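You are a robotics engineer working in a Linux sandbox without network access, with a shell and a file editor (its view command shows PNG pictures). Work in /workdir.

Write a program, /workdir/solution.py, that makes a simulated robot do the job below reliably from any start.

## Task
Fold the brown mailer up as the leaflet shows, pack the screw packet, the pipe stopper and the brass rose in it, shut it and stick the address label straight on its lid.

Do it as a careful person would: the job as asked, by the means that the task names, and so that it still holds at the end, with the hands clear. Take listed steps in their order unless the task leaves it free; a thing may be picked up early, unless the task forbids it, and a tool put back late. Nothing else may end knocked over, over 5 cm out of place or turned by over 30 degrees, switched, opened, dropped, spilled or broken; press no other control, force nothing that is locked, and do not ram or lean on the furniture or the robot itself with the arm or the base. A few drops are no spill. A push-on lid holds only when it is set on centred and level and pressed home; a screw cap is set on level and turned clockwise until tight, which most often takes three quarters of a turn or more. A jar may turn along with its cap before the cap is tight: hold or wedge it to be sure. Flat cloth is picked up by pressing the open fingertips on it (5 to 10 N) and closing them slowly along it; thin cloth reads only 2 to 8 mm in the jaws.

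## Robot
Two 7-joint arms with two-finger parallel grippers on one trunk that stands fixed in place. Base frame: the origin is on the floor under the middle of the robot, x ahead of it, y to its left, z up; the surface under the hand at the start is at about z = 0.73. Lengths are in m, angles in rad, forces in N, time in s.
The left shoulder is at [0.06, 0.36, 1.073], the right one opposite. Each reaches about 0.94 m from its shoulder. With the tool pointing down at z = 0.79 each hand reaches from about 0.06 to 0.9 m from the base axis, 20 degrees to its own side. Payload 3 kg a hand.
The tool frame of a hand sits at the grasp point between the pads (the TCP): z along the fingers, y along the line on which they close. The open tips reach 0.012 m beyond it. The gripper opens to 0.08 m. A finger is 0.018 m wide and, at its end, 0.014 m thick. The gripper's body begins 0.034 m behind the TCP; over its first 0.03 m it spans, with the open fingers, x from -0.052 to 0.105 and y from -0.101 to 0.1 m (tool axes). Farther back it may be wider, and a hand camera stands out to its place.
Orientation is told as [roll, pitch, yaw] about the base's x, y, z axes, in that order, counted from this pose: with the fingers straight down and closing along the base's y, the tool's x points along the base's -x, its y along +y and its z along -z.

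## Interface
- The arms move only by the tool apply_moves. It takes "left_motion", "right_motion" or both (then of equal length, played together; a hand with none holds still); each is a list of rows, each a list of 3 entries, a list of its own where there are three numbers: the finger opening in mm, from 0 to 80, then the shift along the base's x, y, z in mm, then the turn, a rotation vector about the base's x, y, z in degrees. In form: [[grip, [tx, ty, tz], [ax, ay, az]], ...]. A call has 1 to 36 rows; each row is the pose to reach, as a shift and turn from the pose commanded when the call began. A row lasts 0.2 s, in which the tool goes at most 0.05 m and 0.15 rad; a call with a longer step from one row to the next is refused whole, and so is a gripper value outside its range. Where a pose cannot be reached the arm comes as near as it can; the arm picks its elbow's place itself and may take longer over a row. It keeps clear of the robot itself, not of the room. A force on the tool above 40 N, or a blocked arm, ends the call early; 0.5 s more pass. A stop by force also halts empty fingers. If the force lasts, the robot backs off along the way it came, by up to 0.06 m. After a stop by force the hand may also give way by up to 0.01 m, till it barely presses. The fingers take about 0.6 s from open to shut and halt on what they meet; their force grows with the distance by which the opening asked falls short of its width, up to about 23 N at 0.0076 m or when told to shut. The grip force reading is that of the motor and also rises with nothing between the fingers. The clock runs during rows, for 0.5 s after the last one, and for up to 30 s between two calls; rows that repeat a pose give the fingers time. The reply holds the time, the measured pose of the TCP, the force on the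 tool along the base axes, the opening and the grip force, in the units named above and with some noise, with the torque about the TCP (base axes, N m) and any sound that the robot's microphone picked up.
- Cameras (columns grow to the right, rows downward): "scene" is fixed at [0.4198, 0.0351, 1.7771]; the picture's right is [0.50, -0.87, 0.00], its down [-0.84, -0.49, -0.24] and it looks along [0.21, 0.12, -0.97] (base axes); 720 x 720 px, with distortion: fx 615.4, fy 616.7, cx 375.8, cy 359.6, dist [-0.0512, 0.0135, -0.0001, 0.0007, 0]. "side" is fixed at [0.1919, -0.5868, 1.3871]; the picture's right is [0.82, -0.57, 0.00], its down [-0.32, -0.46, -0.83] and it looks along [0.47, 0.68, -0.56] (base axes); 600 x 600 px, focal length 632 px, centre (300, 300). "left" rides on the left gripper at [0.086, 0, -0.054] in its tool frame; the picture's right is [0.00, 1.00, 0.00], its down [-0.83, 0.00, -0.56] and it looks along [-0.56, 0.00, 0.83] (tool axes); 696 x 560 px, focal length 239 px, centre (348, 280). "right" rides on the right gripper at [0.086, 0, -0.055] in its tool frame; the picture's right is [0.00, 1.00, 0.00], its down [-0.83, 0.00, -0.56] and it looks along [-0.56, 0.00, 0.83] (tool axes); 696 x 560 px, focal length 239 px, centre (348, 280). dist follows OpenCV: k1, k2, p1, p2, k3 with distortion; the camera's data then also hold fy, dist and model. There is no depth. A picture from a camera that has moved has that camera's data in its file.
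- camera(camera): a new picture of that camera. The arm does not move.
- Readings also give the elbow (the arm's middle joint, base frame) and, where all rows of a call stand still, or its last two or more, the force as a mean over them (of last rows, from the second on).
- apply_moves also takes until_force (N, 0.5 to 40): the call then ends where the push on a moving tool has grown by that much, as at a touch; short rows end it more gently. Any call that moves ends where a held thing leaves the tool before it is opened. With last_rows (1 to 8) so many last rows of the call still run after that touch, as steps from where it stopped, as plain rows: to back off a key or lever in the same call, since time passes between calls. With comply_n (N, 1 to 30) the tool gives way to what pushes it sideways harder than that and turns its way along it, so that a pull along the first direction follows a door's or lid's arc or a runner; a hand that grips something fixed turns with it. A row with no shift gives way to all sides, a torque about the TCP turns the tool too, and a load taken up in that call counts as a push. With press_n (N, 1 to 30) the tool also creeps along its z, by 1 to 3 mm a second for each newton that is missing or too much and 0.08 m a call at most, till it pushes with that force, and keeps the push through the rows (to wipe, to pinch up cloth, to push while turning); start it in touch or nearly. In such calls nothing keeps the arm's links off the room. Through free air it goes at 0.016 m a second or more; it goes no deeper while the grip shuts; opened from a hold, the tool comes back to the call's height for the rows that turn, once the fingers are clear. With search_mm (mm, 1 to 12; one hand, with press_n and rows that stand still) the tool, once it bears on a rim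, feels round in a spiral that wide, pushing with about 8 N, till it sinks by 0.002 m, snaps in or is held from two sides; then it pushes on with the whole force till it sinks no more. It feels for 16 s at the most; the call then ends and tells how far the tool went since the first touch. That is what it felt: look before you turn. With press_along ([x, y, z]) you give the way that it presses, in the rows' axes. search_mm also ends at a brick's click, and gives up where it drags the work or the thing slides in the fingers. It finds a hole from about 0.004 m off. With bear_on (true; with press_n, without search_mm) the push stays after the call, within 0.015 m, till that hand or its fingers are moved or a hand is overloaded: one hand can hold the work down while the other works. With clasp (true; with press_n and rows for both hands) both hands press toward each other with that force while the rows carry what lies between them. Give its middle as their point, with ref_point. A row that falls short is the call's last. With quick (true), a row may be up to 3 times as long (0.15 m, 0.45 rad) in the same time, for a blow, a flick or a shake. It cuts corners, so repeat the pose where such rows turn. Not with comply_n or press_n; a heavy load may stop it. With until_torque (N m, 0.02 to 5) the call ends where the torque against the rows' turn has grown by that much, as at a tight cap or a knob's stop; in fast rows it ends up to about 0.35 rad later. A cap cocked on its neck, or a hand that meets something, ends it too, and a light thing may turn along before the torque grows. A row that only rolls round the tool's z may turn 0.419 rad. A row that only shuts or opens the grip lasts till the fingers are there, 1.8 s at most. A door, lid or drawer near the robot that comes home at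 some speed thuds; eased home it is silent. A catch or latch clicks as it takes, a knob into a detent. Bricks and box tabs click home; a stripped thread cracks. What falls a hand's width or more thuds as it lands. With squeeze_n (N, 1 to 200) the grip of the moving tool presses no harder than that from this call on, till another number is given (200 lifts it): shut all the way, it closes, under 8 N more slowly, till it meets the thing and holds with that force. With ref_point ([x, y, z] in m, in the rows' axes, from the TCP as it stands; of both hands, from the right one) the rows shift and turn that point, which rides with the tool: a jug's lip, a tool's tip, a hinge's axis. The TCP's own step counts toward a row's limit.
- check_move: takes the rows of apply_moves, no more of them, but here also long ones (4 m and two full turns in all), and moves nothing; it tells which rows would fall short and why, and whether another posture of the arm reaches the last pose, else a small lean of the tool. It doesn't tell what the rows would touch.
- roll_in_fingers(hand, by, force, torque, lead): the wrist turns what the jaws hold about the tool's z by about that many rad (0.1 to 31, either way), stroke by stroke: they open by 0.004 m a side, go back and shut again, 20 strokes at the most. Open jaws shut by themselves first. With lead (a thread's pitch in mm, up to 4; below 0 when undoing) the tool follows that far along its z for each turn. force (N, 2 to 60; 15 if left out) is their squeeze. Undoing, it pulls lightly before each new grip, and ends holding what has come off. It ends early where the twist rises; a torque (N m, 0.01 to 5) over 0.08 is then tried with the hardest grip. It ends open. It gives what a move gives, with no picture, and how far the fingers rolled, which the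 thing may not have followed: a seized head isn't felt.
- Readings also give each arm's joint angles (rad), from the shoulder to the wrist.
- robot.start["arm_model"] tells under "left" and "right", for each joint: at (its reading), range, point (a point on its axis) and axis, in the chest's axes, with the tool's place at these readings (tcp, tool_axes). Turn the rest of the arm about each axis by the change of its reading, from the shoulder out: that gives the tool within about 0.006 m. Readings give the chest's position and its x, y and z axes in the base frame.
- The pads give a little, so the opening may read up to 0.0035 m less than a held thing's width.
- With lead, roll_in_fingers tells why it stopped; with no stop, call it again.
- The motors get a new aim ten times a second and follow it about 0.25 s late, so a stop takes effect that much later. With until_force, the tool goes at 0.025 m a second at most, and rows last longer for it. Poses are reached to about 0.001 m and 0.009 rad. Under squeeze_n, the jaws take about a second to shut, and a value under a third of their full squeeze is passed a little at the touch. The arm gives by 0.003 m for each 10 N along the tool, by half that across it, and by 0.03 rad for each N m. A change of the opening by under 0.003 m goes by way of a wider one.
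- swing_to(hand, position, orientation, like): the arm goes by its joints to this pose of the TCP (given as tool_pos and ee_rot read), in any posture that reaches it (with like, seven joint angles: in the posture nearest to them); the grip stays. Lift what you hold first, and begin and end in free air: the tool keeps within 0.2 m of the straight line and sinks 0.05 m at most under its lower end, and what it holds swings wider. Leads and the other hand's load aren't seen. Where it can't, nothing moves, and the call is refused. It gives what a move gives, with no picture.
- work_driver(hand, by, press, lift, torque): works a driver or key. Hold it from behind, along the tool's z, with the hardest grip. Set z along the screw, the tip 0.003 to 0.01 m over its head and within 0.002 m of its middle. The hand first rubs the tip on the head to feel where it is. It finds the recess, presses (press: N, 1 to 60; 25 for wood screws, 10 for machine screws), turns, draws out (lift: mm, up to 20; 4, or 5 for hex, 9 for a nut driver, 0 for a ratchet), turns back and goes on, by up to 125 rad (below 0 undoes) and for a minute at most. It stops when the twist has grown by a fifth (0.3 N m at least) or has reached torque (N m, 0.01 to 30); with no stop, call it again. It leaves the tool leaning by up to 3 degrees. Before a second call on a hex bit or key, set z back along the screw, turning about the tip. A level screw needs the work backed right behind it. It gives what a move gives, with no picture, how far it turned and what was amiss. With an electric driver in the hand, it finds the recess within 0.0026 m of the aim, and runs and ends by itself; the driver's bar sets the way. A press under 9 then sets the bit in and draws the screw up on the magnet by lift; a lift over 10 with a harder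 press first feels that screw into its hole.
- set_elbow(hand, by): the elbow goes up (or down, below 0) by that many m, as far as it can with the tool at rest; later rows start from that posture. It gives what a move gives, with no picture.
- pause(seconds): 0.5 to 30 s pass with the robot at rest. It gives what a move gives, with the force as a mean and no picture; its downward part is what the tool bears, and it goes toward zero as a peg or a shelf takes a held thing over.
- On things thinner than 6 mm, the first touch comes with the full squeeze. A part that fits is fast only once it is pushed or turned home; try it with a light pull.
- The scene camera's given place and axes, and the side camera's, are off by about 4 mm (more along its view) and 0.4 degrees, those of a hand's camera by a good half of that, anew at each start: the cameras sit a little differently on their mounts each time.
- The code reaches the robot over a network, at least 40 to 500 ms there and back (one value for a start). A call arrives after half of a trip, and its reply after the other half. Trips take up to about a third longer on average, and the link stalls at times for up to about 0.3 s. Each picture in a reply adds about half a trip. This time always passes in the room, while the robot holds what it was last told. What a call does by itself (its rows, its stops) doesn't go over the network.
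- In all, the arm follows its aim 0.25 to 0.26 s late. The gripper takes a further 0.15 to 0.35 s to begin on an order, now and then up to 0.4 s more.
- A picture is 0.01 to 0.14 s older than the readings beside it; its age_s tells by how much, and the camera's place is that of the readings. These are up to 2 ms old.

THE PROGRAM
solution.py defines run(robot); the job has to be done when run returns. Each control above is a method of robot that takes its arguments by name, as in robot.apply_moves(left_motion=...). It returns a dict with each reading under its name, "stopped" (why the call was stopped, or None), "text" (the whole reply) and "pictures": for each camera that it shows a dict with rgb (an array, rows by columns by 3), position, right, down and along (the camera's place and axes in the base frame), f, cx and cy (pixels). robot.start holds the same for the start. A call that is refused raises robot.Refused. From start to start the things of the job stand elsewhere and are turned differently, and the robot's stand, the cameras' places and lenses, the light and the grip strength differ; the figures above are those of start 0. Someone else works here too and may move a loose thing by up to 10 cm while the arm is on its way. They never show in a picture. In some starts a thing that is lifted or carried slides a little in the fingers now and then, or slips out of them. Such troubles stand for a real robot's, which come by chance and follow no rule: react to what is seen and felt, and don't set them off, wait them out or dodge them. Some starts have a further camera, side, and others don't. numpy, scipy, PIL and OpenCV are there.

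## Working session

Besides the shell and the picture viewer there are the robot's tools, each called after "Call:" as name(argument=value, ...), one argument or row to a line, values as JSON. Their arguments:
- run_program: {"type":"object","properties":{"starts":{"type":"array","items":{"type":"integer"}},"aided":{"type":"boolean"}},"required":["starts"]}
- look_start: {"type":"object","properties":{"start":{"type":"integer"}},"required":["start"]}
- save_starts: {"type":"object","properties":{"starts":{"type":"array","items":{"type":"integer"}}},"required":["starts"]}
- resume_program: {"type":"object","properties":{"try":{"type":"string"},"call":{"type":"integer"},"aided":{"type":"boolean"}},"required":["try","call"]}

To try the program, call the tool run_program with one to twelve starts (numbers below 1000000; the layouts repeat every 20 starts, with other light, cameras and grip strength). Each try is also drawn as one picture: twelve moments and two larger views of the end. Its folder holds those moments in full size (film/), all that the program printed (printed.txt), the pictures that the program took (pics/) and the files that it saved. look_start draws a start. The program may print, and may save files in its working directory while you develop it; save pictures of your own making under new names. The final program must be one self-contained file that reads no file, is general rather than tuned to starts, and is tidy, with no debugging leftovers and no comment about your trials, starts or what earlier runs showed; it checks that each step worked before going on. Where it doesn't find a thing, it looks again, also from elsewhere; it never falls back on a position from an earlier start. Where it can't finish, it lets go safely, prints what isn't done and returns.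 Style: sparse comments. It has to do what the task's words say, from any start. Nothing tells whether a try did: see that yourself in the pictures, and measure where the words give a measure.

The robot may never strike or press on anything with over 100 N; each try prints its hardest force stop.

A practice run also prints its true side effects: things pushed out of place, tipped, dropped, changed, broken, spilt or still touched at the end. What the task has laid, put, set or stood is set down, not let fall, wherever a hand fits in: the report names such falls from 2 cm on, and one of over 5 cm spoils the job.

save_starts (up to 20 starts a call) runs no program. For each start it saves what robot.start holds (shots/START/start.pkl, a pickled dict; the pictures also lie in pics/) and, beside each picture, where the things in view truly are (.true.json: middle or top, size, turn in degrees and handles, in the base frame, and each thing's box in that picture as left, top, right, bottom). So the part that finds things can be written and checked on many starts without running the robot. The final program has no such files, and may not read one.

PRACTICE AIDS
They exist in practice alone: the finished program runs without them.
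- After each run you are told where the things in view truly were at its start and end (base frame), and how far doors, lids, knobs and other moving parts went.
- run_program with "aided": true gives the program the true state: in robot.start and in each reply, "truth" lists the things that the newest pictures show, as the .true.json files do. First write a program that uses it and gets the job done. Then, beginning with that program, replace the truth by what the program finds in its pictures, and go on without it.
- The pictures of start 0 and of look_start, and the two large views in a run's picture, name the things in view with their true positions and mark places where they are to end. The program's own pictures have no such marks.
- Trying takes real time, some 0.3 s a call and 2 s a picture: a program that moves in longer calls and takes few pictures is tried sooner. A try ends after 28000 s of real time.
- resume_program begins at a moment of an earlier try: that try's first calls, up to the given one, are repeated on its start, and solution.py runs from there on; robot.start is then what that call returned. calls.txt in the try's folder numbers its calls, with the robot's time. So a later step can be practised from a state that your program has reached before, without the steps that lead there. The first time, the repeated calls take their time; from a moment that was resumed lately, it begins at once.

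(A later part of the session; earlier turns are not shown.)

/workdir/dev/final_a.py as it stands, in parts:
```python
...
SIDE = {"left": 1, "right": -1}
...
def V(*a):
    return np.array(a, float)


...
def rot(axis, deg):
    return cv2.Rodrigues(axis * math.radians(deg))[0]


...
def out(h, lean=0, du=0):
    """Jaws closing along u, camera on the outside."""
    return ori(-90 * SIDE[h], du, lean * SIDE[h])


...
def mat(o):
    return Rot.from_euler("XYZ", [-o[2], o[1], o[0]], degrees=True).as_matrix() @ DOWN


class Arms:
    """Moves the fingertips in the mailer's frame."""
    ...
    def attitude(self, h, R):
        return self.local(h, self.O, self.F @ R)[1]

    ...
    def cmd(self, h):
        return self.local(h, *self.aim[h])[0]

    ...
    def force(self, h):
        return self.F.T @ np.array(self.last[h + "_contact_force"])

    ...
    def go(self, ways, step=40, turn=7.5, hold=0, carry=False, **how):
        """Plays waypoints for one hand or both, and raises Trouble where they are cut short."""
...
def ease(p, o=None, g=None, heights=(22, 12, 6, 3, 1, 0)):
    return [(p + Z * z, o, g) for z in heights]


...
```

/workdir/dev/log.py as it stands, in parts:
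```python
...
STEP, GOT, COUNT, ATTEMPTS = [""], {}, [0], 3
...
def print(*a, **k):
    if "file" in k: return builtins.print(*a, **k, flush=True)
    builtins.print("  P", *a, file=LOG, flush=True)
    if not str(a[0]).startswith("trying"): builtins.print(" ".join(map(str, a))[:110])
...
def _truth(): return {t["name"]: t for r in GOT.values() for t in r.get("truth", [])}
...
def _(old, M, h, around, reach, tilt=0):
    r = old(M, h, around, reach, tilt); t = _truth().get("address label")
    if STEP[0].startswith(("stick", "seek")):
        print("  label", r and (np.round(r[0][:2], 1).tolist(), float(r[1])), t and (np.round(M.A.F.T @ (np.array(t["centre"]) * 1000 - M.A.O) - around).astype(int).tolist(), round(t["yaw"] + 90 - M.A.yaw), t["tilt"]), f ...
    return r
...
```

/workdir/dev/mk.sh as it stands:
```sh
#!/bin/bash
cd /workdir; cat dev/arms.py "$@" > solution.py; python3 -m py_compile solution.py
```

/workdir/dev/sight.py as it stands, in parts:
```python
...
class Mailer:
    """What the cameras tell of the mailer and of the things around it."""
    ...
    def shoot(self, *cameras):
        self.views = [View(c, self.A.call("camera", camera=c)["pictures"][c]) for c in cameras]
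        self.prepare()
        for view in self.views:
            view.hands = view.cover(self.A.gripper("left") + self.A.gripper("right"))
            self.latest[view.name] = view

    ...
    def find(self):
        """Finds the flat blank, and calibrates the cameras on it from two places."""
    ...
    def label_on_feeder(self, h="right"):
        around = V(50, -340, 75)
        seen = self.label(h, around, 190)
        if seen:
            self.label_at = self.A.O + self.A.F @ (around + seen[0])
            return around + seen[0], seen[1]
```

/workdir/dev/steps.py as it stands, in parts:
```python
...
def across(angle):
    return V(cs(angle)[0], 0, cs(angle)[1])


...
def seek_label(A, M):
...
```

```bash
cd /workdir; cat > dev/x_peel.py <<'E'

VAR = {(585,-14):("press",6,8),(538,-140):("edge",-28,6),(538,-40):("press",-6,20),(491,-40):("grip",3,0),(488,60):("grip",5,0),(438,-40):("grip",0,-3),(488,10):("grip",-2,0),(435,-121):("grip",2,-2)}
def take_label(A, M, h, found, off):
    def on_pad(du, dz, g):
        return found[0] + T @ (V(du - 22, 6 * SIDE[h], dz) + across(-45) * 9 + across(45) * g / 2), o, g
    T = rot(Z, found[1])
    o = A.attitude(h, T @ mat(out(h, 0, -45)))
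    above = on_pad(-4, 58, 28)[0], o + V(0, 20, 0), 28
    A.go({h: [above, on_pad(-20, 16, 28)]}, hold=1)
    M.shoot(h)
    before, found = found[0], M.label_on_feeder(h) or found
    found = (found[0] + before) / 2 + off, 0
    c0 = np.array(_truth()["address label"]["centre"]); fs = []
    def F():
        M.shoot(h); t = _truth()["address label"]
        fs.append((round(np.linalg.norm(A.force(h))), np.round(1000 * (t["centre"] - c0))[[0, 2]].astype(int).tolist(), t["tilt"]))
    A.go({h: [on_pad(-9, 2, 28), on_pad(-4, -3, 28)]}, hold=1)
    A.go({h: [on_pad(-1, -1, 24), on_pad(0, 2, 20), on_pad(0.7, 4, 16), on_pad(2, 8, 8)]}, step=3, hold=2); F()
    A.go({h: (None, None, 0)}, hold=2, squeeze_n=5); F()
    A.go({h: A.cmd(h) + Z * 14}, step=7, hold=1); F()
    A.go({h: A.cmd(h) + Z * 14}, step=7, hold=1); F()
    print(str(fs).replace(" ", ""))

def run(robot):
    A = Arms(robot); M = Mailer(A); M.find(); STEP[0] = "stick"
    kind, a, b = VAR[min(VAR, key=lambda k: np.hypot(*(A.O[:2] - k)))]; print(kind, a, b)
    found = seek_label(A, M); h = "right"
    if kind != "grip":
        p = found[0] + V(a, -6, 0)
        A.go({h: ease(p + Z * 1.5, out(h), 0, (60, 22, 12, 6, 3, 1, 0))}, hold=1)
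        if kind == "press": A.go({h: [A.cmd(h)] * 10}, press_n=b)
        else: A.go({h: p - Z * b}, step=2, hold=2)
        A.go({h: [A.cmd(h) + Z * 60, (V(20, -280, 180), None, 80)]}, hold=1); M.shoot(h); found = M.label_on_feeder() or found
    take_label(A, M, h, found, V(a, 0, b) * (kind == "grip"))
E
bash dev/mk.sh dev/sight.py dev/steps.py dev/log.py dev/x_peel.py
```

```text
(no output)
```

Call:
run_program(
  starts=[160,162,164,165,166,168,170,163],
  aided=true,
)

```text
start 160: the program ran to its end; ended at 43 s after 25 calls; force stops 0; side effects: parcel label is still touched; picture: runs/097_start160/film.png
truly, at the start (base frame, m): brown mailer middle [0.585, -0.014, 0.743], turned -90.0 degrees; screw packet middle [0.663, 0.37, 0.75], turned 72.0 degrees; brown mailer inside top [0.589, -0.014, 0.745], turned -90.0 degrees; pipe stopper middle [0.655, 0.289, 0.75], turned -81.0 degrees; brass rose middle [0.762, 0.161, 0.75], turned -32.0 degrees; address label middle [0.639, -0.314, 0.817], turned -90.0 degrees; brown mailer right wall top middle [0.584, -0.164, 0.743], turned to -0.0 degrees (shut 90.0, open 0.0); brown mailer right inner wall middle [0.584, -0.196, 0.743], turned to -0.0 degrees (shut 90.0, open 0.0); brown mailer right outer wall middle [0.584, -0.132, 0.743], turned to 0.0 degrees (shut 90.0, open 0.0); label feeder middle [0.7, -0.314, 0.779], turned -90.0 degrees; brown mailer right back ear middle [0.664, -0.121, 0.743], turned to 0.0 degrees (shut 90.0, open 0.0); brown mailer right front ear middle [0.505, -0.121, 0.743], turned to -0.0 degrees (shut 90.0, open 0.0); brown mailer left inner wall middle [0.585, 0.169, 0.743], turned to -0.0 degrees (shut 90.0, open 0.0); brown mailer left wall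 top middle [0.585, 0.137, 0.743], turned to -0.0 degrees (shut 90.0, open 0.0); brown mailer right lid wing middle [0.745, -0.113, 0.743], turned to 0.0 degrees (shut 90.0, open 0.0); brown mailer back wall middle [0.666, -0.014, 0.743], turned to -0.0 degrees (shut 90.0, open 0.0)
truly, at the end (base frame, m): brown mailer middle [0.585, -0.014, 0.743], turned -90.0 degrees; screw packet middle [0.663, 0.37, 0.75], turned 72.0 degrees; brown mailer inside top [0.589, -0.014, 0.745], turned -90.0 degrees; pipe stopper middle [0.655, 0.289, 0.75], turned -81.0 degrees; brass rose middle [0.762, 0.161, 0.75], turned -32.0 degrees; address label middle [0.639, -0.313, 0.842], turned -90.0 degrees; label feeder middle [0.7, -0.314, 0.779], turned -90.0 degrees; brown mailer left inner wall middle [0.585, 0.169, 0.743], turned to 0.0 degrees (shut 90.0, open 0.0); brown mailer left wall top middle [0.585, 0.137, 0.743], turned to 0.0 degrees (shut 90.0, open 0.0); brown mailer right inner wall middle [0.584, -0.196, 0.743], turned to 0.0 degrees (shut 90.0, open 0.0); brown mailer left outer wall middle [0.585, 0.104, 0.743], turned to -0.0 degrees (shut 90.0, open 0.0); brown mailer left back ear middle [0.665, 0.094, 0.743], turned to 0.0 degrees (shut 90.0, open 0.0); brown mailer right wall top middle [0.584, -0.164, 0.743], turned to 0.0 degrees (shut 90.0, open 0.0); brown mailer left front ear middle [0.506, 0.094, 0.743], turned to -0.0 degrees (shut 90.0, open 0.0); brown mailer right outer wall middle [0.585, -0.132, 0.743], turned to -0.0 degrees (shut 90.0, open 0.0); brown mailer right back ear middle [0.664, -0.121, 0.743], turned to 0.0 degrees (shut 90.0, open 0.0)
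truly, parts that move: brown mailer right wall top turns from 90 (shut) to 0 (open) degrees: -0 at the start, -0 to -0 on the way, 0 at the end; brown mailer right inner wall turns from 90 (shut) to 0 (open) degrees: -0 at the start, -0 to -0 on the way, 0 at the end; brown mailer right outer wall turns from 90 (shut) to 0 (open) degrees: 0 at the start, 0 to 0 on the way, -0 at the end; brown mailer right back ear turns from 90 (shut) to 0 (open) degrees: 0 at the start, 0 to 0 on the way, 0 at the end; brown mailer right front ear turns from 90 (shut) to 0 (open) degrees: -0 at the start, -0 to -0 on the way, -0 at the end; brown mailer left inner wall turns from 90 (shut) to 0 (open) degrees: -0 at the start, -0 to -0 on the way, 0 at the end; brown mailer left wall top turns from 90 (shut) to 0 (open) degrees: -0 at the start, -0 to -0 on the way, 0 at the end; brown mailer right lid wing turns from 90 (shut) to 0 (open) degrees: 0 at the start, 0 to 0 on the way, 0 at the end
press 6 8
[(2,[1,4],8),(1,[0,2],11),(0,[-1,11],26),(1,[0,25],32)]

start 162: the program ran to its end; ended at 41 s after 25 calls; force stops 0; side effects: parcel label is still touched; picture: runs/097_start162/film.png
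truly, at the start (base frame, m): brown mailer middle [0.538, -0.14, 0.743], turned -90.0 degrees; screw packet middle [0.613, 0.215, 0.75], turned 27.0 degrees; brown mailer inside top [0.542, -0.14, 0.745], turned -90.0 degrees; pipe stopper middle [0.779, 0.132, 0.75], turned -18.0 degrees; brass rose middle [0.686, 0.204, 0.75], turned -171.0 degrees; address label middle [0.593, -0.44, 0.817], turned -90.0 degrees; brown mailer right wall top middle [0.538, -0.291, 0.743], turned to -0.0 degrees (shut 90.0, open 0.0); brown mailer right inner wall middle [0.538, -0.323, 0.743], turned to -0.0 degrees (shut 90.0, open 0.0); brown mailer left inner wall middle [0.538, 0.043, 0.743], turned to -0.0 degrees (shut 90.0, open 0.0); brown mailer right outer wall middle [0.538, -0.258, 0.743], turned to 0.0 degrees (shut 90.0, open 0.0); brown mailer right front ear middle [0.459, -0.247, 0.743], turned to -0.0 degrees (shut 90.0, open 0.0); brown mailer left wall top middle [0.538, 0.011, 0.743], turned to -0.0 degrees (shut 90.0, open 0.0); brown mailer right back ear middle [0.618, -0.247, 0.743], turned to 0.0 degrees (shut 90.0, open 0.0); label feeder middle [0.654, -0.44, 0.779], turned -90.0 degrees; brown mailer left outer wall middle [0.538, -0.022, 0.743], turned to 0.0 degrees (shut 90.0, open 0.0); brown mailer left back ear middle [0.618, -0.032, 0.743], turned to 0.0 degrees (shut 90.0, open 0.0)
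truly, at the end (base frame, m): brown mailer middle [0.538, -0.14, 0.743], turned -90.0 degrees; screw packet middle [0.613, 0.215, 0.75], turned 27.0 degrees; brown mailer inside top [0.542, -0.14, 0.745], turned -90.0 degrees; pipe stopper middle [0.779, 0.132, 0.75], turned -18.0 degrees; brass rose middle [0.686, 0.204, 0.75], turned -171.0 degrees; address label middle [0.592, -0.44, 0.844], turned -90.0 degrees; label feeder middle [0.654, -0.44, 0.779], turned -90.0 degrees; brown mailer left inner wall middle [0.538, 0.043, 0.743], turned to 0.0 degrees (shut 90.0, open 0.0); brown mailer left wall top middle [0.538, 0.011, 0.743], turned to 0.0 degrees (shut 90.0, open 0.0); brown mailer right inner wall middle [0.538, -0.323, 0.743], turned to 0.0 degrees (shut 90.0, open 0.0); brown mailer left outer wall middle [0.538, -0.022, 0.743], turned to -0.0 degrees (shut 90.0, open 0.0); brown mailer left back ear middle [0.618, -0.032, 0.743], turned to 0.0 degrees (shut 90.0, open 0.0); brown mailer right wall top middle [0.538, -0.291, 0.743], turned to 0.0 degrees (shut 90.0, open 0.0); brown mailer left front ear middle [0.458, -0.032, 0.743], turned to -0.0 degrees (shut 90.0, open 0.0); brown mailer right outer wall middle [0.538, -0.258, 0.743], turned to -0.0 degrees (shut 90.0, open 0.0); brown mailer right back ear middle [0.618, -0.247, 0.743], turned to 0.0 degrees (shut 90.0, open 0.0)
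truly, parts that move: brown mailer right wall top turns from 90 (shut) to 0 (open) degrees: -0 at the start, -0 to -0 on the way, 0 at the end; brown mailer right inner wall turns from 90 (shut) to 0 (open) degrees: -0 at the start, -0 to -0 on the way, 0 at the end; brown mailer left inner wall turns from 90 (shut) to 0 (open) degrees: -0 at the start, -0 to -0 on the way, 0 at the end; brown mailer right outer wall turns from 90 (shut) to 0 (open) degrees: 0 at the start, 0 to 0 on the way, -0 at the end; brown mailer right front ear turns from 90 (shut) to 0 (open) degrees: -0 at the start, -0 to -0 on the way, -0 at the end; brown mailer left wall top turns from 90 (shut) to 0 (open) degrees: -0 at the start, -0 to -0 on the way, 0 at the end; brown mailer right back ear turns from 90 (shut) to 0 (open) degrees: 0 at the start, 0 to 0 on the way, 0 at the end; brown mailer left outer wall turns from 90 (shut) to 0 (open) degrees: 0 at the start, 0 to 0 on the way, -0 at the end
edge -28 6
[(1,[0,4],0),(1,[0,6],2),(0,[0,13],25),(1,[-1,27],26)]

start 164: the program ran to its end; ended at 41 s after 25 calls; force stops 0; side effects: parcel label is still touched; picture: runs/097_start164/film.png
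truly, at the start (base frame, m): brown mailer middle [0.538, -0.04, 0.743], turned -90.0 degrees; screw packet middle [0.724, 0.279, 0.75], turned 75.0 degrees; brown mailer inside top [0.542, -0.04, 0.745], turned -90.0 degrees; pipe stopper middle [0.741, 0.197, 0.75], turned 131.0 degrees; brass rose middle [0.54, 0.261, 0.75], turned -79.0 degrees; address label middle [0.593, -0.34, 0.817], turned -90.0 degrees; brown mailer right outer wall middle [0.538, -0.158, 0.743], turned to 0.0 degrees (shut 90.0, open 0.0); brown mailer right wall top middle [0.538, -0.191, 0.743], turned to -0.0 degrees (shut 90.0, open 0.0); brown mailer right inner wall middle [0.538, -0.223, 0.743], turned to -0.0 degrees (shut 90.0, open 0.0); brown mailer right front ear middle [0.458, -0.147, 0.743], turned to -0.0 degrees (shut 90.0, open 0.0); brown mailer right back ear middle [0.618, -0.147, 0.743], turned to 0.0 degrees (shut 90.0, open 0.0); brown mailer left inner wall middle [0.538, 0.143, 0.743], turned to -0.0 degrees (shut 90.0, open 0.0); brown mailer front wall middle [0.457, -0.04, 0.743], turned to 0.0 degrees (shut 90.0, open 0.0); brown mailer left wall top middle [0.538, 0.111, 0.743], turned to -0.0 degrees (shut 90.0, open 0.0); brown mailer back wall middle [0.619, -0.04, 0.743], turned to -0.0 degrees (shut 90.0, open 0.0); teal job board middle [0.613, -0.04, 0.736], turned -90.0 degrees
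truly, at the end (base frame, m): brown mailer middle [0.538, -0.04, 0.743], turned -90.0 degrees; screw packet middle [0.724, 0.279, 0.75], turned 75.0 degrees; brown mailer inside top [0.542, -0.04, 0.745], turned -90.0 degrees; pipe stopper middle [0.741, 0.197, 0.75], turned 131.0 degrees; brass rose middle [0.54, 0.261, 0.75], turned -79.0 degrees; address label middle [0.59, -0.339, 0.839], turned -90.0 degrees; label feeder middle [0.654, -0.34, 0.779], turned -90.0 degrees; brown mailer left inner wall middle [0.538, 0.143, 0.743], turned to 0.0 degrees (shut 90.0, open 0.0); brown mailer left wall top middle [0.538, 0.111, 0.743], turned to 0.0 degrees (shut 90.0, open 0.0); brown mailer right inner wall middle [0.538, -0.223, 0.743], turned to 0.0 degrees (shut 90.0, open 0.0); brown mailer left outer wall middle [0.538, 0.078, 0.743], turned to -0.0 degrees (shut 90.0, open 0.0); brown mailer left back ear middle [0.618, 0.068, 0.743], turned to 0.0 degrees (shut 90.0, open 0.0); brown mailer right wall top middle [0.538, -0.191, 0.743], turned to 0.0 degrees (shut 90.0, open 0.0); brown mailer left front ear middle [0.458, 0.068, 0.743], turned to -0.0 degrees (shut 90.0, open 0.0); brown mailer right outer wall middle [0.538, -0.158, 0.743], turned to -0.0 degrees (shut 90.0, open 0.0); brown mailer right back ear middle [0.618, -0.147, 0.743], turned to 0.0 degrees (shut 90.0, open 0.0)
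truly, parts that move: brown mailer right outer wall turns from 90 (shut) to 0 (open) degrees: 0 at the start, 0 to 0 on the way, -0 at the end; brown mailer right wall top turns from 90 (shut) to 0 (open) degrees: -0 at the start, -0 to -0 on the way, 0 at the end; brown mailer right inner wall turns from 90 (shut) to 0 (open) degrees: -0 at the start, -0 to -0 on the way, 0 at the end; brown mailer right front ear turns from 90 (shut) to 0 (open) degrees: -0 at the start, -0 to -0 on the way, -0 at the end; brown mailer right back ear turns from 90 (shut) to 0 (open) degrees: 0 at the start, 0 to 0 on the way, 0 at the end; brown mailer left inner wall turns from 90 (shut) to 0 (open) degrees: -0 at the start, -0 to -0 on the way, 0 at the end; brown mailer front wall turns from 90 (shut) to 0 (open) degrees: 0 at the start, 0 to 0 on the way, 0 at the end; brown mailer left wall top turns from 90 (shut) to 0 (open) degrees: -0 at the start, -0 to -0 on the way, 0 at the end
press -6 20
[(1,[0,3],0),(5,[0,5],0),(0,[-2,12],28),(2,[-3,22],41)]

start 165: the program ran to its end; ended at 35 s after 21 calls; force stops 0; side effects: parcel label is still touched; picture: runs/097_start165/film.png
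truly, at the start (base frame, m): brown mailer middle [0.491, -0.04, 0.743], turned -90.0 degrees; screw packet middle [0.659, 0.13, 0.75], turned 81.0 degrees; brown mailer inside top [0.495, -0.04, 0.745], turned -90.0 degrees; pipe stopper middle [0.449, 0.264, 0.75], turned 6.0 degrees; brass rose middle [0.59, 0.155, 0.75], turned -108.0 degrees; address label middle [0.546, -0.34, 0.817], turned -90.0 degrees; brown mailer right wall top middle [0.491, -0.19, 0.743], turned to -0.0 degrees (shut 90.0, open 0.0); brown mailer right outer wall middle [0.491, -0.158, 0.743], turned to 0.0 degrees (shut 90.0, open 0.0); brown mailer right inner wall middle [0.491, -0.222, 0.743], turned to -0.0 degrees (shut 90.0, open 0.0); brown mailer right back ear middle [0.57, -0.147, 0.743], turned to 0.0 degrees (shut 90.0, open 0.0); brown mailer right front ear middle [0.411, -0.147, 0.743], turned to -0.0 degrees (shut 90.0, open 0.0); brown mailer left inner wall middle [0.491, 0.143, 0.743], turned to -0.0 degrees (shut 90.0, open 0.0); label feeder middle [0.607, -0.339, 0.779], turned -90.0 degrees; brown mailer left wall top middle [0.491, 0.111, 0.743], turned to -0.0 degrees (shut 90.0, open 0.0); brown mailer right lid wing middle [0.651, -0.138, 0.743], turned to 0.0 degrees (shut 90.0, open 0.0); brown mailer back wall middle [0.572, -0.04, 0.743], turned to -0.0 degrees (shut 90.0, open 0.0)
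truly, at the end (base frame, m): brown mailer middle [0.491, -0.04, 0.743], turned -90.0 degrees; screw packet middle [0.659, 0.13, 0.75], turned 81.0 degrees; brown mailer inside top [0.495, -0.04, 0.745], turned -90.0 degrees; pipe stopper middle [0.449, 0.264, 0.75], turned 6.0 degrees; brass rose middle [0.59, 0.155, 0.75], turned -108.0 degrees; address label middle [0.543, -0.339, 0.843], turned -89.0 degrees; label feeder middle [0.607, -0.339, 0.779], turned -90.0 degrees; brown mailer left inner wall middle [0.491, 0.143, 0.743], turned to 0.0 degrees (shut 90.0, open 0.0); brown mailer left wall top middle [0.491, 0.111, 0.743], turned to 0.0 degrees (shut 90.0, open 0.0); brown mailer right inner wall middle [0.491, -0.222, 0.743], turned to 0.0 degrees (shut 90.0, open 0.0); brown mailer left outer wall middle [0.491, 0.078, 0.743], turned to -0.0 degrees (shut 90.0, open 0.0); brown mailer left back ear middle [0.57, 0.068, 0.743], turned to 0.0 degrees (shut 90.0, open 0.0); brown mailer right wall top middle [0.491, -0.19, 0.743], turned to 0.0 degrees (shut 90.0, open 0.0); brown mailer left front ear middle [0.411, 0.068, 0.743], turned to -0.0 degrees (shut 90.0, open 0.0); brown mailer right outer wall middle [0.491, -0.158, 0.743], turned to -0.0 degrees (shut 90.0, open 0.0); brown mailer right back ear middle [0.57, -0.147, 0.743], turned to 0.0 degrees (shut 90.0, open 0.0)
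truly, parts that move: brown mailer right wall top turns from 90 (shut) to 0 (open) degrees: -0 at the start, -0 to -0 on the way, 0 at the end; brown mailer right outer wall turns from 90 (shut) to 0 (open) degrees: 0 at the start, 0 to 0 on the way, -0 at the end; brown mailer right inner wall turns from 90 (shut) to 0 (open) degrees: -0 at the start, -0 to -0 on the way, 0 at the end; brown mailer right back ear turns from 90 (shut) to 0 (open) degrees: 0 at the start, 0 to 0 on the way, 0 at the end; brown mailer right front ear turns from 90 (shut) to 0 (open) degrees: -0 at the start, -0 to -0 on the way, -0 at the end; brown mailer left inner wall turns from 90 (shut) to 0 (open) degrees: -0 at the start, -0 to -0 on the way, 0 at the end; brown mailer left wall top turns from 90 (shut) to 0 (open) degrees: -0 at the start, -0 to -0 on the way, 0 at the end; brown mailer right lid wing turns from 90 (shut) to 0 (open) degrees: 0 at the start, 0 to 0 on the way, 0 at the end
grip 3 0
[(1,[-1,6],5),(0,[1,8],14),(1,[-1,14],37),(1,[-3,26],46)]

start 166: the program ran to its end; ended at 31 s after 21 calls; force stops 0; side effects: parcel label is still touched; picture: runs/097_start166/film.png
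truly, at the start (base frame, m): brown mailer middle [0.488, 0.06, 0.743], turned -90.0 degrees; screw packet middle [0.6, 0.247, 0.75], turned 53.0 degrees; brown mailer inside top [0.492, 0.06, 0.745], turned -90.0 degrees; pipe stopper middle [0.542, 0.409, 0.75], turned -90.0 degrees; brass rose middle [0.61, 0.332, 0.75], turned 151.0 degrees; address label middle [0.543, -0.24, 0.817], turned -90.0 degrees; brown mailer right outer wall middle [0.488, -0.058, 0.743], turned to 0.0 degrees (shut 90.0, open 0.0); brown mailer right wall top middle [0.488, -0.091, 0.743], turned to -0.0 degrees (shut 90.0, open 0.0); brown mailer right inner wall middle [0.488, -0.123, 0.743], turned to -0.0 degrees (shut 90.0, open 0.0); brown mailer right front ear middle [0.408, -0.047, 0.743], turned to -0.0 degrees (shut 90.0, open 0.0); brown mailer right back ear middle [0.568, -0.047, 0.743], turned to 0.0 degrees (shut 90.0, open 0.0); brown mailer front wall middle [0.407, 0.06, 0.743], turned to 0.0 degrees (shut 90.0, open 0.0); brown mailer back wall middle [0.569, 0.06, 0.743], turned to -0.0 degrees (shut 90.0, open 0.0); teal job board middle [0.563, 0.06, 0.736], turned -90.0 degrees; brown mailer right lid wing middle [0.649, -0.038, 0.743], turned to 0.0 degrees (shut 90.0, open 0.0); label feeder middle [0.604, -0.24, 0.779], turned -90.0 degrees
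truly, at the end (base frame, m): brown mailer middle [0.488, 0.06, 0.743], turned -90.0 degrees; screw packet middle [0.6, 0.247, 0.75], turned 53.0 degrees; brown mailer inside top [0.492, 0.06, 0.745], turned -90.0 degrees; pipe stopper middle [0.542, 0.409, 0.75], turned -90.0 degrees; brass rose middle [0.61, 0.332, 0.75], turned 151.0 degrees; address label middle [0.545, -0.241, 0.843], turned -89.0 degrees; label feeder middle [0.604, -0.24, 0.779], turned -90.0 degrees; brown mailer left inner wall middle [0.488, 0.243, 0.743], turned to 0.0 degrees (shut 90.0, open 0.0); brown mailer left wall top middle [0.488, 0.211, 0.743], turned to 0.0 degrees (shut 90.0, open 0.0); brown mailer right inner wall middle [0.488, -0.123, 0.743], turned to 0.0 degrees (shut 90.0, open 0.0); brown mailer left outer wall middle [0.488, 0.178, 0.743], turned to -0.0 degrees (shut 90.0, open 0.0); brown mailer left back ear middle [0.568, 0.167, 0.743], turned to 0.0 degrees (shut 90.0, open 0.0); brown mailer right wall top middle [0.488, -0.091, 0.743], turned to 0.0 degrees (shut 90.0, open 0.0); brown mailer left front ear middle [0.408, 0.167, 0.743], turned to -0.0 degrees (shut 90.0, open 0.0); brown mailer right outer wall middle [0.488, -0.058, 0.743], turned to -0.0 degrees (shut 90.0, open 0.0); brown mailer right back ear middle [0.568, -0.047, 0.743], turned to 0.0 degrees (shut 90.0, open 0.0)
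truly, parts that move: brown mailer right outer wall turns from 90 (shut) to 0 (open) degrees: 0 at the start, 0 to 0 on the way, -0 at the end; brown mailer right wall top turns from 90 (shut) to 0 (open) degrees: -0 at the start, -0 to -0 on the way, 0 at the end; brown mailer right inner wall turns from 90 (shut) to 0 (open) degrees: -0 at the start, -0 to -0 on the way, 0 at the end; brown mailer right front ear turns from 90 (shut) to 0 (open) degrees: -0 at the start, -0 to -0 on the way, -0 at the end; brown mailer right back ear turns from 90 (shut) to 0 (open) degrees: 0 at the start, 0 to 0 on the way, 0 at the end; brown mailer front wall turns from 90 (shut) to 0 (open) degrees: 0 at the start, 0 to 0 on the way, 0 at the end; brown mailer back wall turns from 90 (shut) to 0 (open) degrees: -0 at the start, -0 to -0 on the way, -0 at the end; brown mailer right lid wing turns from 90 (shut) to 0 (open) degrees: 0 at the start, 0 to 0 on the way, 0 at the end
grip 5 0
[(0,[4,6],13),(1,[4,7],8),(0,[2,14],34),(1,[2,26],38)]

start 168: the program ran to its end; ended at 37 s after 21 calls; force stops 0; side effects: parcel label is still touched; picture: runs/097_start168/film.png
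truly, at the start (base frame, m): brown mailer middle [0.438, -0.04, 0.743], turned -90.0 degrees; screw packet middle [0.523, 0.224, 0.75], turned -109.0 degrees; brown mailer inside top [0.442, -0.04, 0.745], turned -90.0 degrees; pipe stopper middle [0.415, 0.3, 0.75], turned -7.0 degrees; brass rose middle [0.649, 0.3, 0.75], turned -109.0 degrees; address label middle [0.493, -0.34, 0.817], turned -90.0 degrees; label feeder middle [0.554, -0.34, 0.779], turned -90.0 degrees; brown mailer right lid wing middle [0.599, -0.138, 0.743], turned to 0.0 degrees (shut 90.0, open 0.0); brown mailer right back ear middle [0.518, -0.147, 0.743], turned to 0.0 degrees (shut 90.0, open 0.0); brown mailer left inner wall middle [0.438, 0.143, 0.743], turned to -0.0 degrees (shut 90.0, open 0.0); brown mailer right inner wall middle [0.438, -0.223, 0.743], turned to -0.0 degrees (shut 90.0, open 0.0); brown mailer right wall top middle [0.438, -0.191, 0.743], turned to -0.0 degrees (shut 90.0, open 0.0); brown mailer left wall top middle [0.438, 0.111, 0.743], turned to -0.0 degrees (shut 90.0, open 0.0); brown mailer right outer wall middle [0.438, -0.158, 0.743], turned to 0.0 degrees (shut 90.0, open 0.0); brown mailer left outer wall middle [0.438, 0.078, 0.743], turned to 0.0 degrees (shut 90.0, open 0.0); brown mailer lid middle [0.598, -0.04, 0.743], turned to -0.0 degrees (shut 90.0, open 0.0)
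truly, at the end (base frame, m): brown mailer middle [0.438, -0.04, 0.743], turned -90.0 degrees; screw packet middle [0.523, 0.224, 0.75], turned -110.0 degrees; brown mailer inside top [0.442, -0.04, 0.745], turned -90.0 degrees; pipe stopper middle [0.415, 0.3, 0.75], turned -7.0 degrees; brass rose middle [0.649, 0.3, 0.75], turned -109.0 degrees; address label middle [0.492, -0.34, 0.843], turned -89.0 degrees; label feeder middle [0.554, -0.34, 0.779], turned -90.0 degrees; brown mailer left inner wall middle [0.438, 0.143, 0.743], turned to 0.0 degrees (shut 90.0, open 0.0); brown mailer left wall top middle [0.438, 0.111, 0.743], turned to 0.0 degrees (shut 90.0, open 0.0); brown mailer right inner wall middle [0.438, -0.223, 0.743], turned to 0.0 degrees (shut 90.0, open 0.0); brown mailer left outer wall middle [0.438, 0.078, 0.743], turned to -0.0 degrees (shut 90.0, open 0.0); brown mailer left back ear middle [0.518, 0.067, 0.743], turned to 0.0 degrees (shut 90.0, open 0.0); brown mailer right wall top middle [0.438, -0.191, 0.743], turned to 0.0 degrees (shut 90.0, open 0.0); brown mailer left front ear middle [0.358, 0.067, 0.743], turned to -0.0 degrees (shut 90.0, open 0.0); brown mailer right outer wall middle [0.438, -0.158, 0.743], turned to -0.0 degrees (shut 90.0, open 0.0); brown mailer right back ear middle [0.518, -0.147, 0.743], turned to 0.0 degrees (shut 90.0, open 0.0)
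truly, parts that move: brown mailer right lid wing turns from 90 (shut) to 0 (open) degrees: 0 at the start, 0 to 0 on the way, 0 at the end; brown mailer right back ear turns from 90 (shut) to 0 (open) degrees: 0 at the start, 0 to 0 on the way, 0 at the end; brown mailer left inner wall turns from 90 (shut) to 0 (open) degrees: -0 at the start, -0 to -0 on the way, 0 at the end; brown mailer right inner wall turns from 90 (shut) to 0 (open) degrees: -0 at the start, -0 to -0 on the way, 0 at the end; brown mailer right wall top turns from 90 (shut) to 0 (open) degrees: -0 at the start, -0 to -0 on the way, 0 at the end; brown mailer left wall top turns from 90 (shut) to 0 (open) degrees: -0 at the start, -0 to -0 on the way, 0 at the end; brown mailer right outer wall turns from 90 (shut) to 0 (open) degrees: 0 at the start, 0 to 0 on the way, -0 at the end; brown mailer left outer wall turns from 90 (shut) to 0 (open) degrees: 0 at the start, 0 to 0 on the way, -0 at the end
grip 0 -3
[(1,[2,4],8),(0,[2,4],7),(1,[-1,13],22),(0,[-1,26],25)]

start 170: the program ran to its end; ended at 40 s after 21 calls; force stops 0; side effects: parcel label is still touched; picture: runs/097_start170/film.png
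truly, at the start (base frame, m): brown mailer middle [0.488, 0.01, 0.743], turned -90.0 degrees; screw packet middle [0.753, 0.315, 0.75], turned -5.0 degrees; brown mailer inside top [0.492, 0.01, 0.745], turned -90.0 degrees; pipe stopper middle [0.421, 0.323, 0.75], turned -71.0 degrees; brass rose middle [0.544, 0.34, 0.75], turned 174.0 degrees; address label middle [0.543, -0.29, 0.817], turned -90.0 degrees; brown mailer left inner wall middle [0.488, 0.193, 0.743], turned to -0.0 degrees (shut 90.0, open 0.0); brown mailer left wall top middle [0.488, 0.161, 0.743], turned to -0.0 degrees (shut 90.0, open 0.0); brown mailer left outer wall middle [0.488, 0.128, 0.743], turned to 0.0 degrees (shut 90.0, open 0.0); brown mailer left front ear middle [0.408, 0.118, 0.743], turned to -0.0 degrees (shut 90.0, open 0.0); label feeder middle [0.604, -0.29, 0.779], turned -90.0 degrees; brown mailer left back ear middle [0.568, 0.118, 0.743], turned to 0.0 degrees (shut 90.0, open 0.0); brown mailer right back ear middle [0.568, -0.097, 0.743], turned to 0.0 degrees (shut 90.0, open 0.0); brown mailer right lid wing middle [0.649, -0.088, 0.743], turned to 0.0 degrees (shut 90.0, open 0.0); brown mailer right inner wall middle [0.488, -0.173, 0.743], turned to -0.0 degrees (shut 90.0, open 0.0); brown mailer right wall top middle [0.488, -0.141, 0.743], turned to -0.0 degrees (shut 90.0, open 0.0)
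truly, at the end (base frame, m): brown mailer middle [0.488, 0.01, 0.743], turned -90.0 degrees; screw packet middle [0.753, 0.315, 0.75], turned -5.0 degrees; brown mailer inside top [0.492, 0.01, 0.745], turned -90.0 degrees; pipe stopper middle [0.421, 0.323, 0.75], turned -71.0 degrees; brass rose middle [0.544, 0.34, 0.75], turned 174.0 degrees; address label middle [0.54, -0.289, 0.838], turned -90.0 degrees; label feeder middle [0.604, -0.29, 0.779], turned -90.0 degrees; brown mailer left inner wall middle [0.488, 0.193, 0.743], turned to 0.0 degrees (shut 90.0, open 0.0); brown mailer left wall top middle [0.488, 0.161, 0.743], turned to 0.0 degrees (shut 90.0, open 0.0); brown mailer right inner wall middle [0.488, -0.173, 0.743], turned to 0.0 degrees (shut 90.0, open 0.0); brown mailer left outer wall middle [0.488, 0.128, 0.743], turned to -0.0 degrees (shut 90.0, open 0.0); brown mailer right wall top middle [0.488, -0.141, 0.743], turned to 0.0 degrees (shut 90.0, open 0.0); brown mailer left back ear middle [0.568, 0.118, 0.743], turned to 0.0 degrees (shut 90.0, open 0.0); brown mailer left front ear middle [0.408, 0.118, 0.743], turned to -0.0 degrees (shut 90.0, open 0.0); brown mailer right outer wall middle [0.488, -0.108, 0.743], turned to -0.0 degrees (shut 90.0, open 0.0); brown mailer right back ear middle [0.568, -0.097, 0.743], turned to 0.0 degrees (shut 90.0, open 0.0)
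truly, parts that move: brown mailer left inner wall turns from 90 (shut) to 0 (open) degrees: -0 at the start, -0 to -0 on the way, 0 at the end; brown mailer left wall top turns from 90 (shut) to 0 (open) degrees: -0 at the start, -0 to -0 on the way, 0 at the end; brown mailer left outer wall turns from 90 (shut) to 0 (open) degrees: 0 at the start, 0 to 0 on the way, -0 at the end; brown mailer left front ear turns from 90 (shut) to 0 (open) degrees: -0 at the start, -0 to -0 on the way, -0 at the end; brown mailer left back ear turns from 90 (shut) to 0 (open) degrees: 0 at the start, 0 to 0 on the way, 0 at the end; brown mailer right back ear turns from 90 (shut) to 0 (open) degrees: 0 at the start, 0 to 0 on the way, 0 at the end; brown mailer right lid wing turns from 90 (shut) to 0 (open) degrees: 0 at the start, 0 to 0 on the way, 0 at the end; brown mailer right inner wall turns from 90 (shut) to 0 (open) degrees: -0 at the start, -0 to -0 on the way, 0 at the end
grip -2 0
[(1,[0,4],0),(1,[0,5],0),(1,[0,12],30),(1,[-3,21],46)]

start 163: the program ran to its end; ended at 37 s after 21 calls; force stops 0; side effects: parcel label is still touched; picture: runs/097_start163/film.png
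truly, at the start (base frame, m): brown mailer middle [0.435, -0.12, 0.743], turned -90.0 degrees; screw packet middle [0.473, 0.231, 0.75], turned -100.0 degrees; brown mailer inside top [0.439, -0.12, 0.745], turned -90.0 degrees; pipe stopper middle [0.682, 0.037, 0.75], turned -131.0 degrees; brass rose middle [0.577, 0.098, 0.75], turned -155.0 degrees; address label middle [0.49, -0.42, 0.817], turned -90.0 degrees; label feeder middle [0.551, -0.42, 0.779], turned -90.0 degrees; brown mailer right lid wing middle [0.595, -0.219, 0.743], turned to 0.0 degrees (shut 90.0, open 0.0); brown mailer right back ear middle [0.514, -0.228, 0.743], turned to 0.0 degrees (shut 90.0, open 0.0); brown mailer right inner wall middle [0.435, -0.303, 0.743], turned to -0.0 degrees (shut 90.0, open 0.0); brown mailer right wall top middle [0.435, -0.271, 0.743], turned to -0.0 degrees (shut 90.0, open 0.0); brown mailer right outer wall middle [0.435, -0.238, 0.743], turned to 0.0 degrees (shut 90.0, open 0.0); brown mailer lid middle [0.595, -0.12, 0.743], turned to -0.0 degrees (shut 90.0, open 0.0); brown mailer tuck flap middle [0.671, -0.12, 0.743], turned to -0.0 degrees (shut 90.0, open 0.0); brown mailer back wall middle [0.516, -0.12, 0.743], turned to -0.0 degrees (shut 90.0, open 0.0); teal job board middle [0.51, -0.12, 0.736], turned -90.0 degrees
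truly, at the end (base frame, m): brown mailer middle [0.435, -0.12, 0.743], turned -90.0 degrees; screw packet middle [0.473, 0.231, 0.75], turned -100.0 degrees; brown mailer inside top [0.439, -0.12, 0.745], turned -90.0 degrees; pipe stopper middle [0.682, 0.037, 0.75], turned -131.0 degrees; brass rose middle [0.577, 0.098, 0.75], turned -155.0 degrees; address label middle [0.486, -0.42, 0.842], turned -90.0 degrees; label feeder middle [0.551, -0.42, 0.779], turned -90.0 degrees; brown mailer left inner wall middle [0.435, 0.062, 0.743], turned to 0.0 degrees (shut 90.0, open 0.0); brown mailer left wall top middle [0.435, 0.03, 0.743], turned to 0.0 degrees (shut 90.0, open 0.0); brown mailer right inner wall middle [0.435, -0.303, 0.743], turned to 0.0 degrees (shut 90.0, open 0.0); brown mailer left outer wall middle [0.435, -0.002, 0.743], turned to -0.0 degrees (shut 90.0, open 0.0); brown mailer left back ear middle [0.514, -0.013, 0.743], turned to 0.0 degrees (shut 90.0, open 0.0); brown mailer right wall top middle [0.435, -0.271, 0.743], turned to 0.0 degrees (shut 90.0, open 0.0); brown mailer left front ear middle [0.355, -0.013, 0.743], turned to -0.0 degrees (shut 90.0, open 0.0); brown mailer right outer wall middle [0.435, -0.238, 0.743], turned to -0.0 degrees (shut 90.0, open 0.0); brown mailer right back ear middle [0.514, -0.228, 0.743], turned to 0.0 degrees (shut 90.0, open 0.0)
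truly, parts that move: brown mailer right lid wing turns from 90 (shut) to 0 (open) degrees: 0 at the start, 0 to 0 on the way, 0 at the end; brown mailer right back ear turns from 90 (shut) to 0 (open) degrees: 0 at the start, 0 to 0 on the way, 0 at the end; brown mailer right inner wall turns from 90 (shut) to 0 (open) degrees: -0 at the start, -0 to -0 on the way, 0 at the end; brown mailer right wall top turns from 90 (shut) to 0 (open) degrees: -0 at the start, -0 to -0 on the way, 0 at the end; brown mailer right outer wall turns from 90 (shut) to 0 (open) degrees: 0 at the start, 0 to 0 on the way, -0 at the end; brown mailer lid turns from 90 (shut) to 0 (open) degrees: -0 at the start, -0 to -0 on the way, -0 at the end; brown mailer tuck flap turns from 90 (shut) to 0 (open) degrees: -0 at the start, -0 to -0 on the way, -0 at the end; brown mailer back wall turns from 90 (shut) to 0 (open) degrees: -0 at the start, -0 to -0 on the way, -0 at the end
grip 2 -2
[(0,[0,5],11),(0,[0,6],5),(1,[-2,13],35),(1,[-4,25],46)]
```

```bash
cd /workdir; cat dev/fake.py | head -90; grep -n "^[a-z_]* \?[a-z]*$" runs/091_start151/moves.txt | tr '\n' ';'; echo; grep -n "^[a-z_]* \?[a-z]*$" runs/090_start131/moves.txt | tr '\n' ';'
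```

```text
import sys, pickle, json, glob, numpy as np, math, os
from scipy.spatial.transform import Rotation as Rot
sys.path.insert(0,'/workdir/dev'); import ik
DOWN = np.diag([-1.0, 1.0, -1.0])
class Fake:
    class Refused(Exception): pass
    def __init__(s, n, G):
        s.G=G; s.start=pickle.load(open(f'/workdir/shots/{n}/start.pkl','rb')); s.T={}
        for f in glob.glob(f'/workdir/shots/{n}/pics/*.true.json'):
            for t in json.load(open(f))['things']: s.T[t['name']]=t
        s.start['truth']=list(s.T.values()); s.r=dict(s.start); s.r['pictures']={}; s.calls=0; s.pics=0; s.poses=[]
    def apply_moves(s, **k):
        f=sys._getframe(4); fn=f.f_code.co_name; s.calls+=1; r=s.r=dict(s.r); r['stopped']=None; r['text']='click' if fn=='lock_side' else ''
        for h in ('left','right'):
            rows=k.get(h+'_motion')
            if not rows: continue
            assert len(rows)<=36
            p0=np.array(r[h+'_tool_pos']); R0=Rot.from_euler('xyz',r[h+'_ee_rot']); pp,RR=p0,R0
            for g,t,a in rows:
                assert 0<=g<=80,(fn,g)
                p=p0+np.array(t)/1000; R=Rot.from_rotvec(a,degrees=True)*R0
                assert np.linalg.norm(p-pp)<0.05 and (R*RR.inv()).magnitude()<0.15,(fn,f.f_lineno)
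                pp,RR=p,R; s.poses.append((f'{fn}:{f.f_lineno}',h,p,R.as_matrix()@DOWN,g))
            r[h+'_tool_pos']=p.tolist(); r[h+'_ee_rot']=R.as_euler('xyz').tolist(); r[h+'_gripper_width']=max(g,3*(fn=='lift_outer'))/1000; r[h+'_elbow']=[0,0,1.2]
            st=s.G['STEP'][0]
            if st.startswith('pack') and g==0:
                n=st[5:]; w=s.G['ITEMS'][n][0]
                if fn=='pick': s.w=f.f_locals['width']
                r[h+'_gripper_width']=s.w/1000
        r['clock']+=0.2*len(rows or k.get('left_motion'))+0.85
        set=lambda n,a: s.T.setdefault('brown mailer '+n,{'name':'brown mailer '+n,'axis':[0,1,0]}).update(now=a)
        L=f.f_locals
        if fn=='raise_flap' and s.calls and 'stand' in getattr(s,'prev',''): set(L['name'],55)
        if fn=='raise_walls': s.after=[('front wall',85),('back wall',85)]
        if fn=='park':
            for n,a in getattr(s,'after',[]): set(n,a)
        if fn=='fold_ear': set(L['h']+(' back ear' if L['end']>0 else ' front ear'),85)
        if fn=='crease_inner': set(L['h']+' inner wall',80)
        if fn=='lift_outer': set(L['h']+' outer wall',42)
        if fn=='roll_in': set(L['h']+' outer wall',90)
        if fn=='fold_wing': set(L['h']+' lid wing',90)
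        if fn=='shut': s.after=[('lid',90)]
        if fn=='set_down': s.T['screw packet'].update(centre=(np.array(s.T['brown mailer']['centre'])+[.11,.29,0]).tolist(),yaw=-135)
        if fn=='pack' and L['name'] in L['M'].packed: s.T[L['name']]['centre']=s.T['brown mailer']['centre']
        if fn=='stick_label': s.T['address label']['centre']=(np.array(s.T['brown mailer']['centre'])+[0,-.022,.06]).tolist()
        if fn=='slide' and s.prev!='slide': s.T['brown mailer']['centre'][0]+=L['du']/1000
        s.prev=fn
        return r
    def pause(s,seconds):
        s.r['clock']+=seconds+0.4; return s.r
    def camera(s,camera):
        s.pics+=1; s.r['clock']+=0.6; return {**s.r,'text':'','truth':list(s.T.values())}
def dry(n, quiet=True):
    os.makedirs('/tmp/dry',exist_ok=True); os.chdir('/tmp/dry')
    G={}; exec(compile(open('/workdir/solution.py').read(),'solution.py','exec'),G)
    if quiet: G['print']=lambda *a,**k: print(*a) if not k and str(a[0]).startswith(('stop','done','try','  !')) else None
    r=Fake(n,G); G['run'](r); print(n,'calls',r.calls,'pics',r.pics,'t',round(r.r['clock'])); return r
def reach(r):
    q={h:np.array([-1.2,1.05,1.4,2.4,-1.3,1.15,-0.4]) for h in ('left','right')}; bad={}; on=False
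    for w,h,p,R,g in r.poses:
        on=on or not w.startswith('park')
        if not on: continue
        if w.startswith('park'): q[h]=np.array([-1.2,1.05,1.4,2.4,-1.3,1.15,-0.4]); q[h],e=ik.ik(h,q[h],p,R,25); continue
        q[h],e=ik.ik(h,q[h],p,R,8); lo,hi=np.array(ik.M[h]['range']).T; m=np.minimum(q[h]-lo,hi-q[h])
        if q[h][3]>2.84: bad['near '+w+h[0]]=max(bad.get('near '+w+h[0],(0,0)),(round(q[h][3]*100),4))
        if e>0.003 or m.min()<0.02: bad[w+h[0]]=max(bad.get(w+h[0],(0,0)),(round(e*1000),int(m.argmin())+1))
    print('  ',' '.join(f'{k}:{v[0]}/q{v[1]}' for k,v in bad.items()))
def clear(r):
    import model
    c=np.array(r.T['label feeder']['centre'])*1000 if 'label feeder' in r.T else np.array(r.T['address label']['centre'])*1000+[61,0,-38]
    g=lambda a,b,n: np.linspace(a,b,n)
    B={'feeder':np.array([(x,y,z) for x in g(-59,59,25) for y in g(-60,60,25) for z in g(-37,38,16) if abs(x)>58 or abs(y)>59 or z>37])+c,
       'label':np.array([(x,y,38) for x in g(-83,-59,7) for y in g(-40,40,17)])+c}
    bad={}
    for w,h,p,R,gr in r.poses:
        if h=='left' or w.startswith('take_label'): continue
        tip=p*1000+R[:,2]*12
        for n,Q in B.items():
            if np.linalg.norm(tip-c)>330: continue
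            L=(Q-tip)@R
            for hn,(P,E) in model.hulls(gr).items():
                d=(L@E[:,:3].T+E[:,3]).max(1).min()
                if d<12: k=f'{w}/{hn}/{n}'; bad[k]=min(bad.get(k,99),round(d))
    print('   C',' '.join(f'{k}:{v}' for k,v in bad.items()))
if __name__=='__main__':
    for n in sys.argv[1:]: r=dry(int(n), len(sys.argv)>2); (reach(r), clear(r)) if not os.environ.get("Q") else 0
10:seek_label;17:crease_front;38:raise_walls;77:fold_ears left;92:fold_ears right;110:lock_side left;159:reposition;166:lock_side right;210:reposition;267:fold_wing left;281:fold_wing right;295:shut;314:stick_label;
10:seek_label;17:crease_front;35:raise_walls;72:fold_ears left;87:fold_ears right;105:lock_side left;156:reposition;163:lock_side right;206:reposition;245:fold_wing left;259:fold_wing right;273:shut;290:shut;305:stick_label;
```

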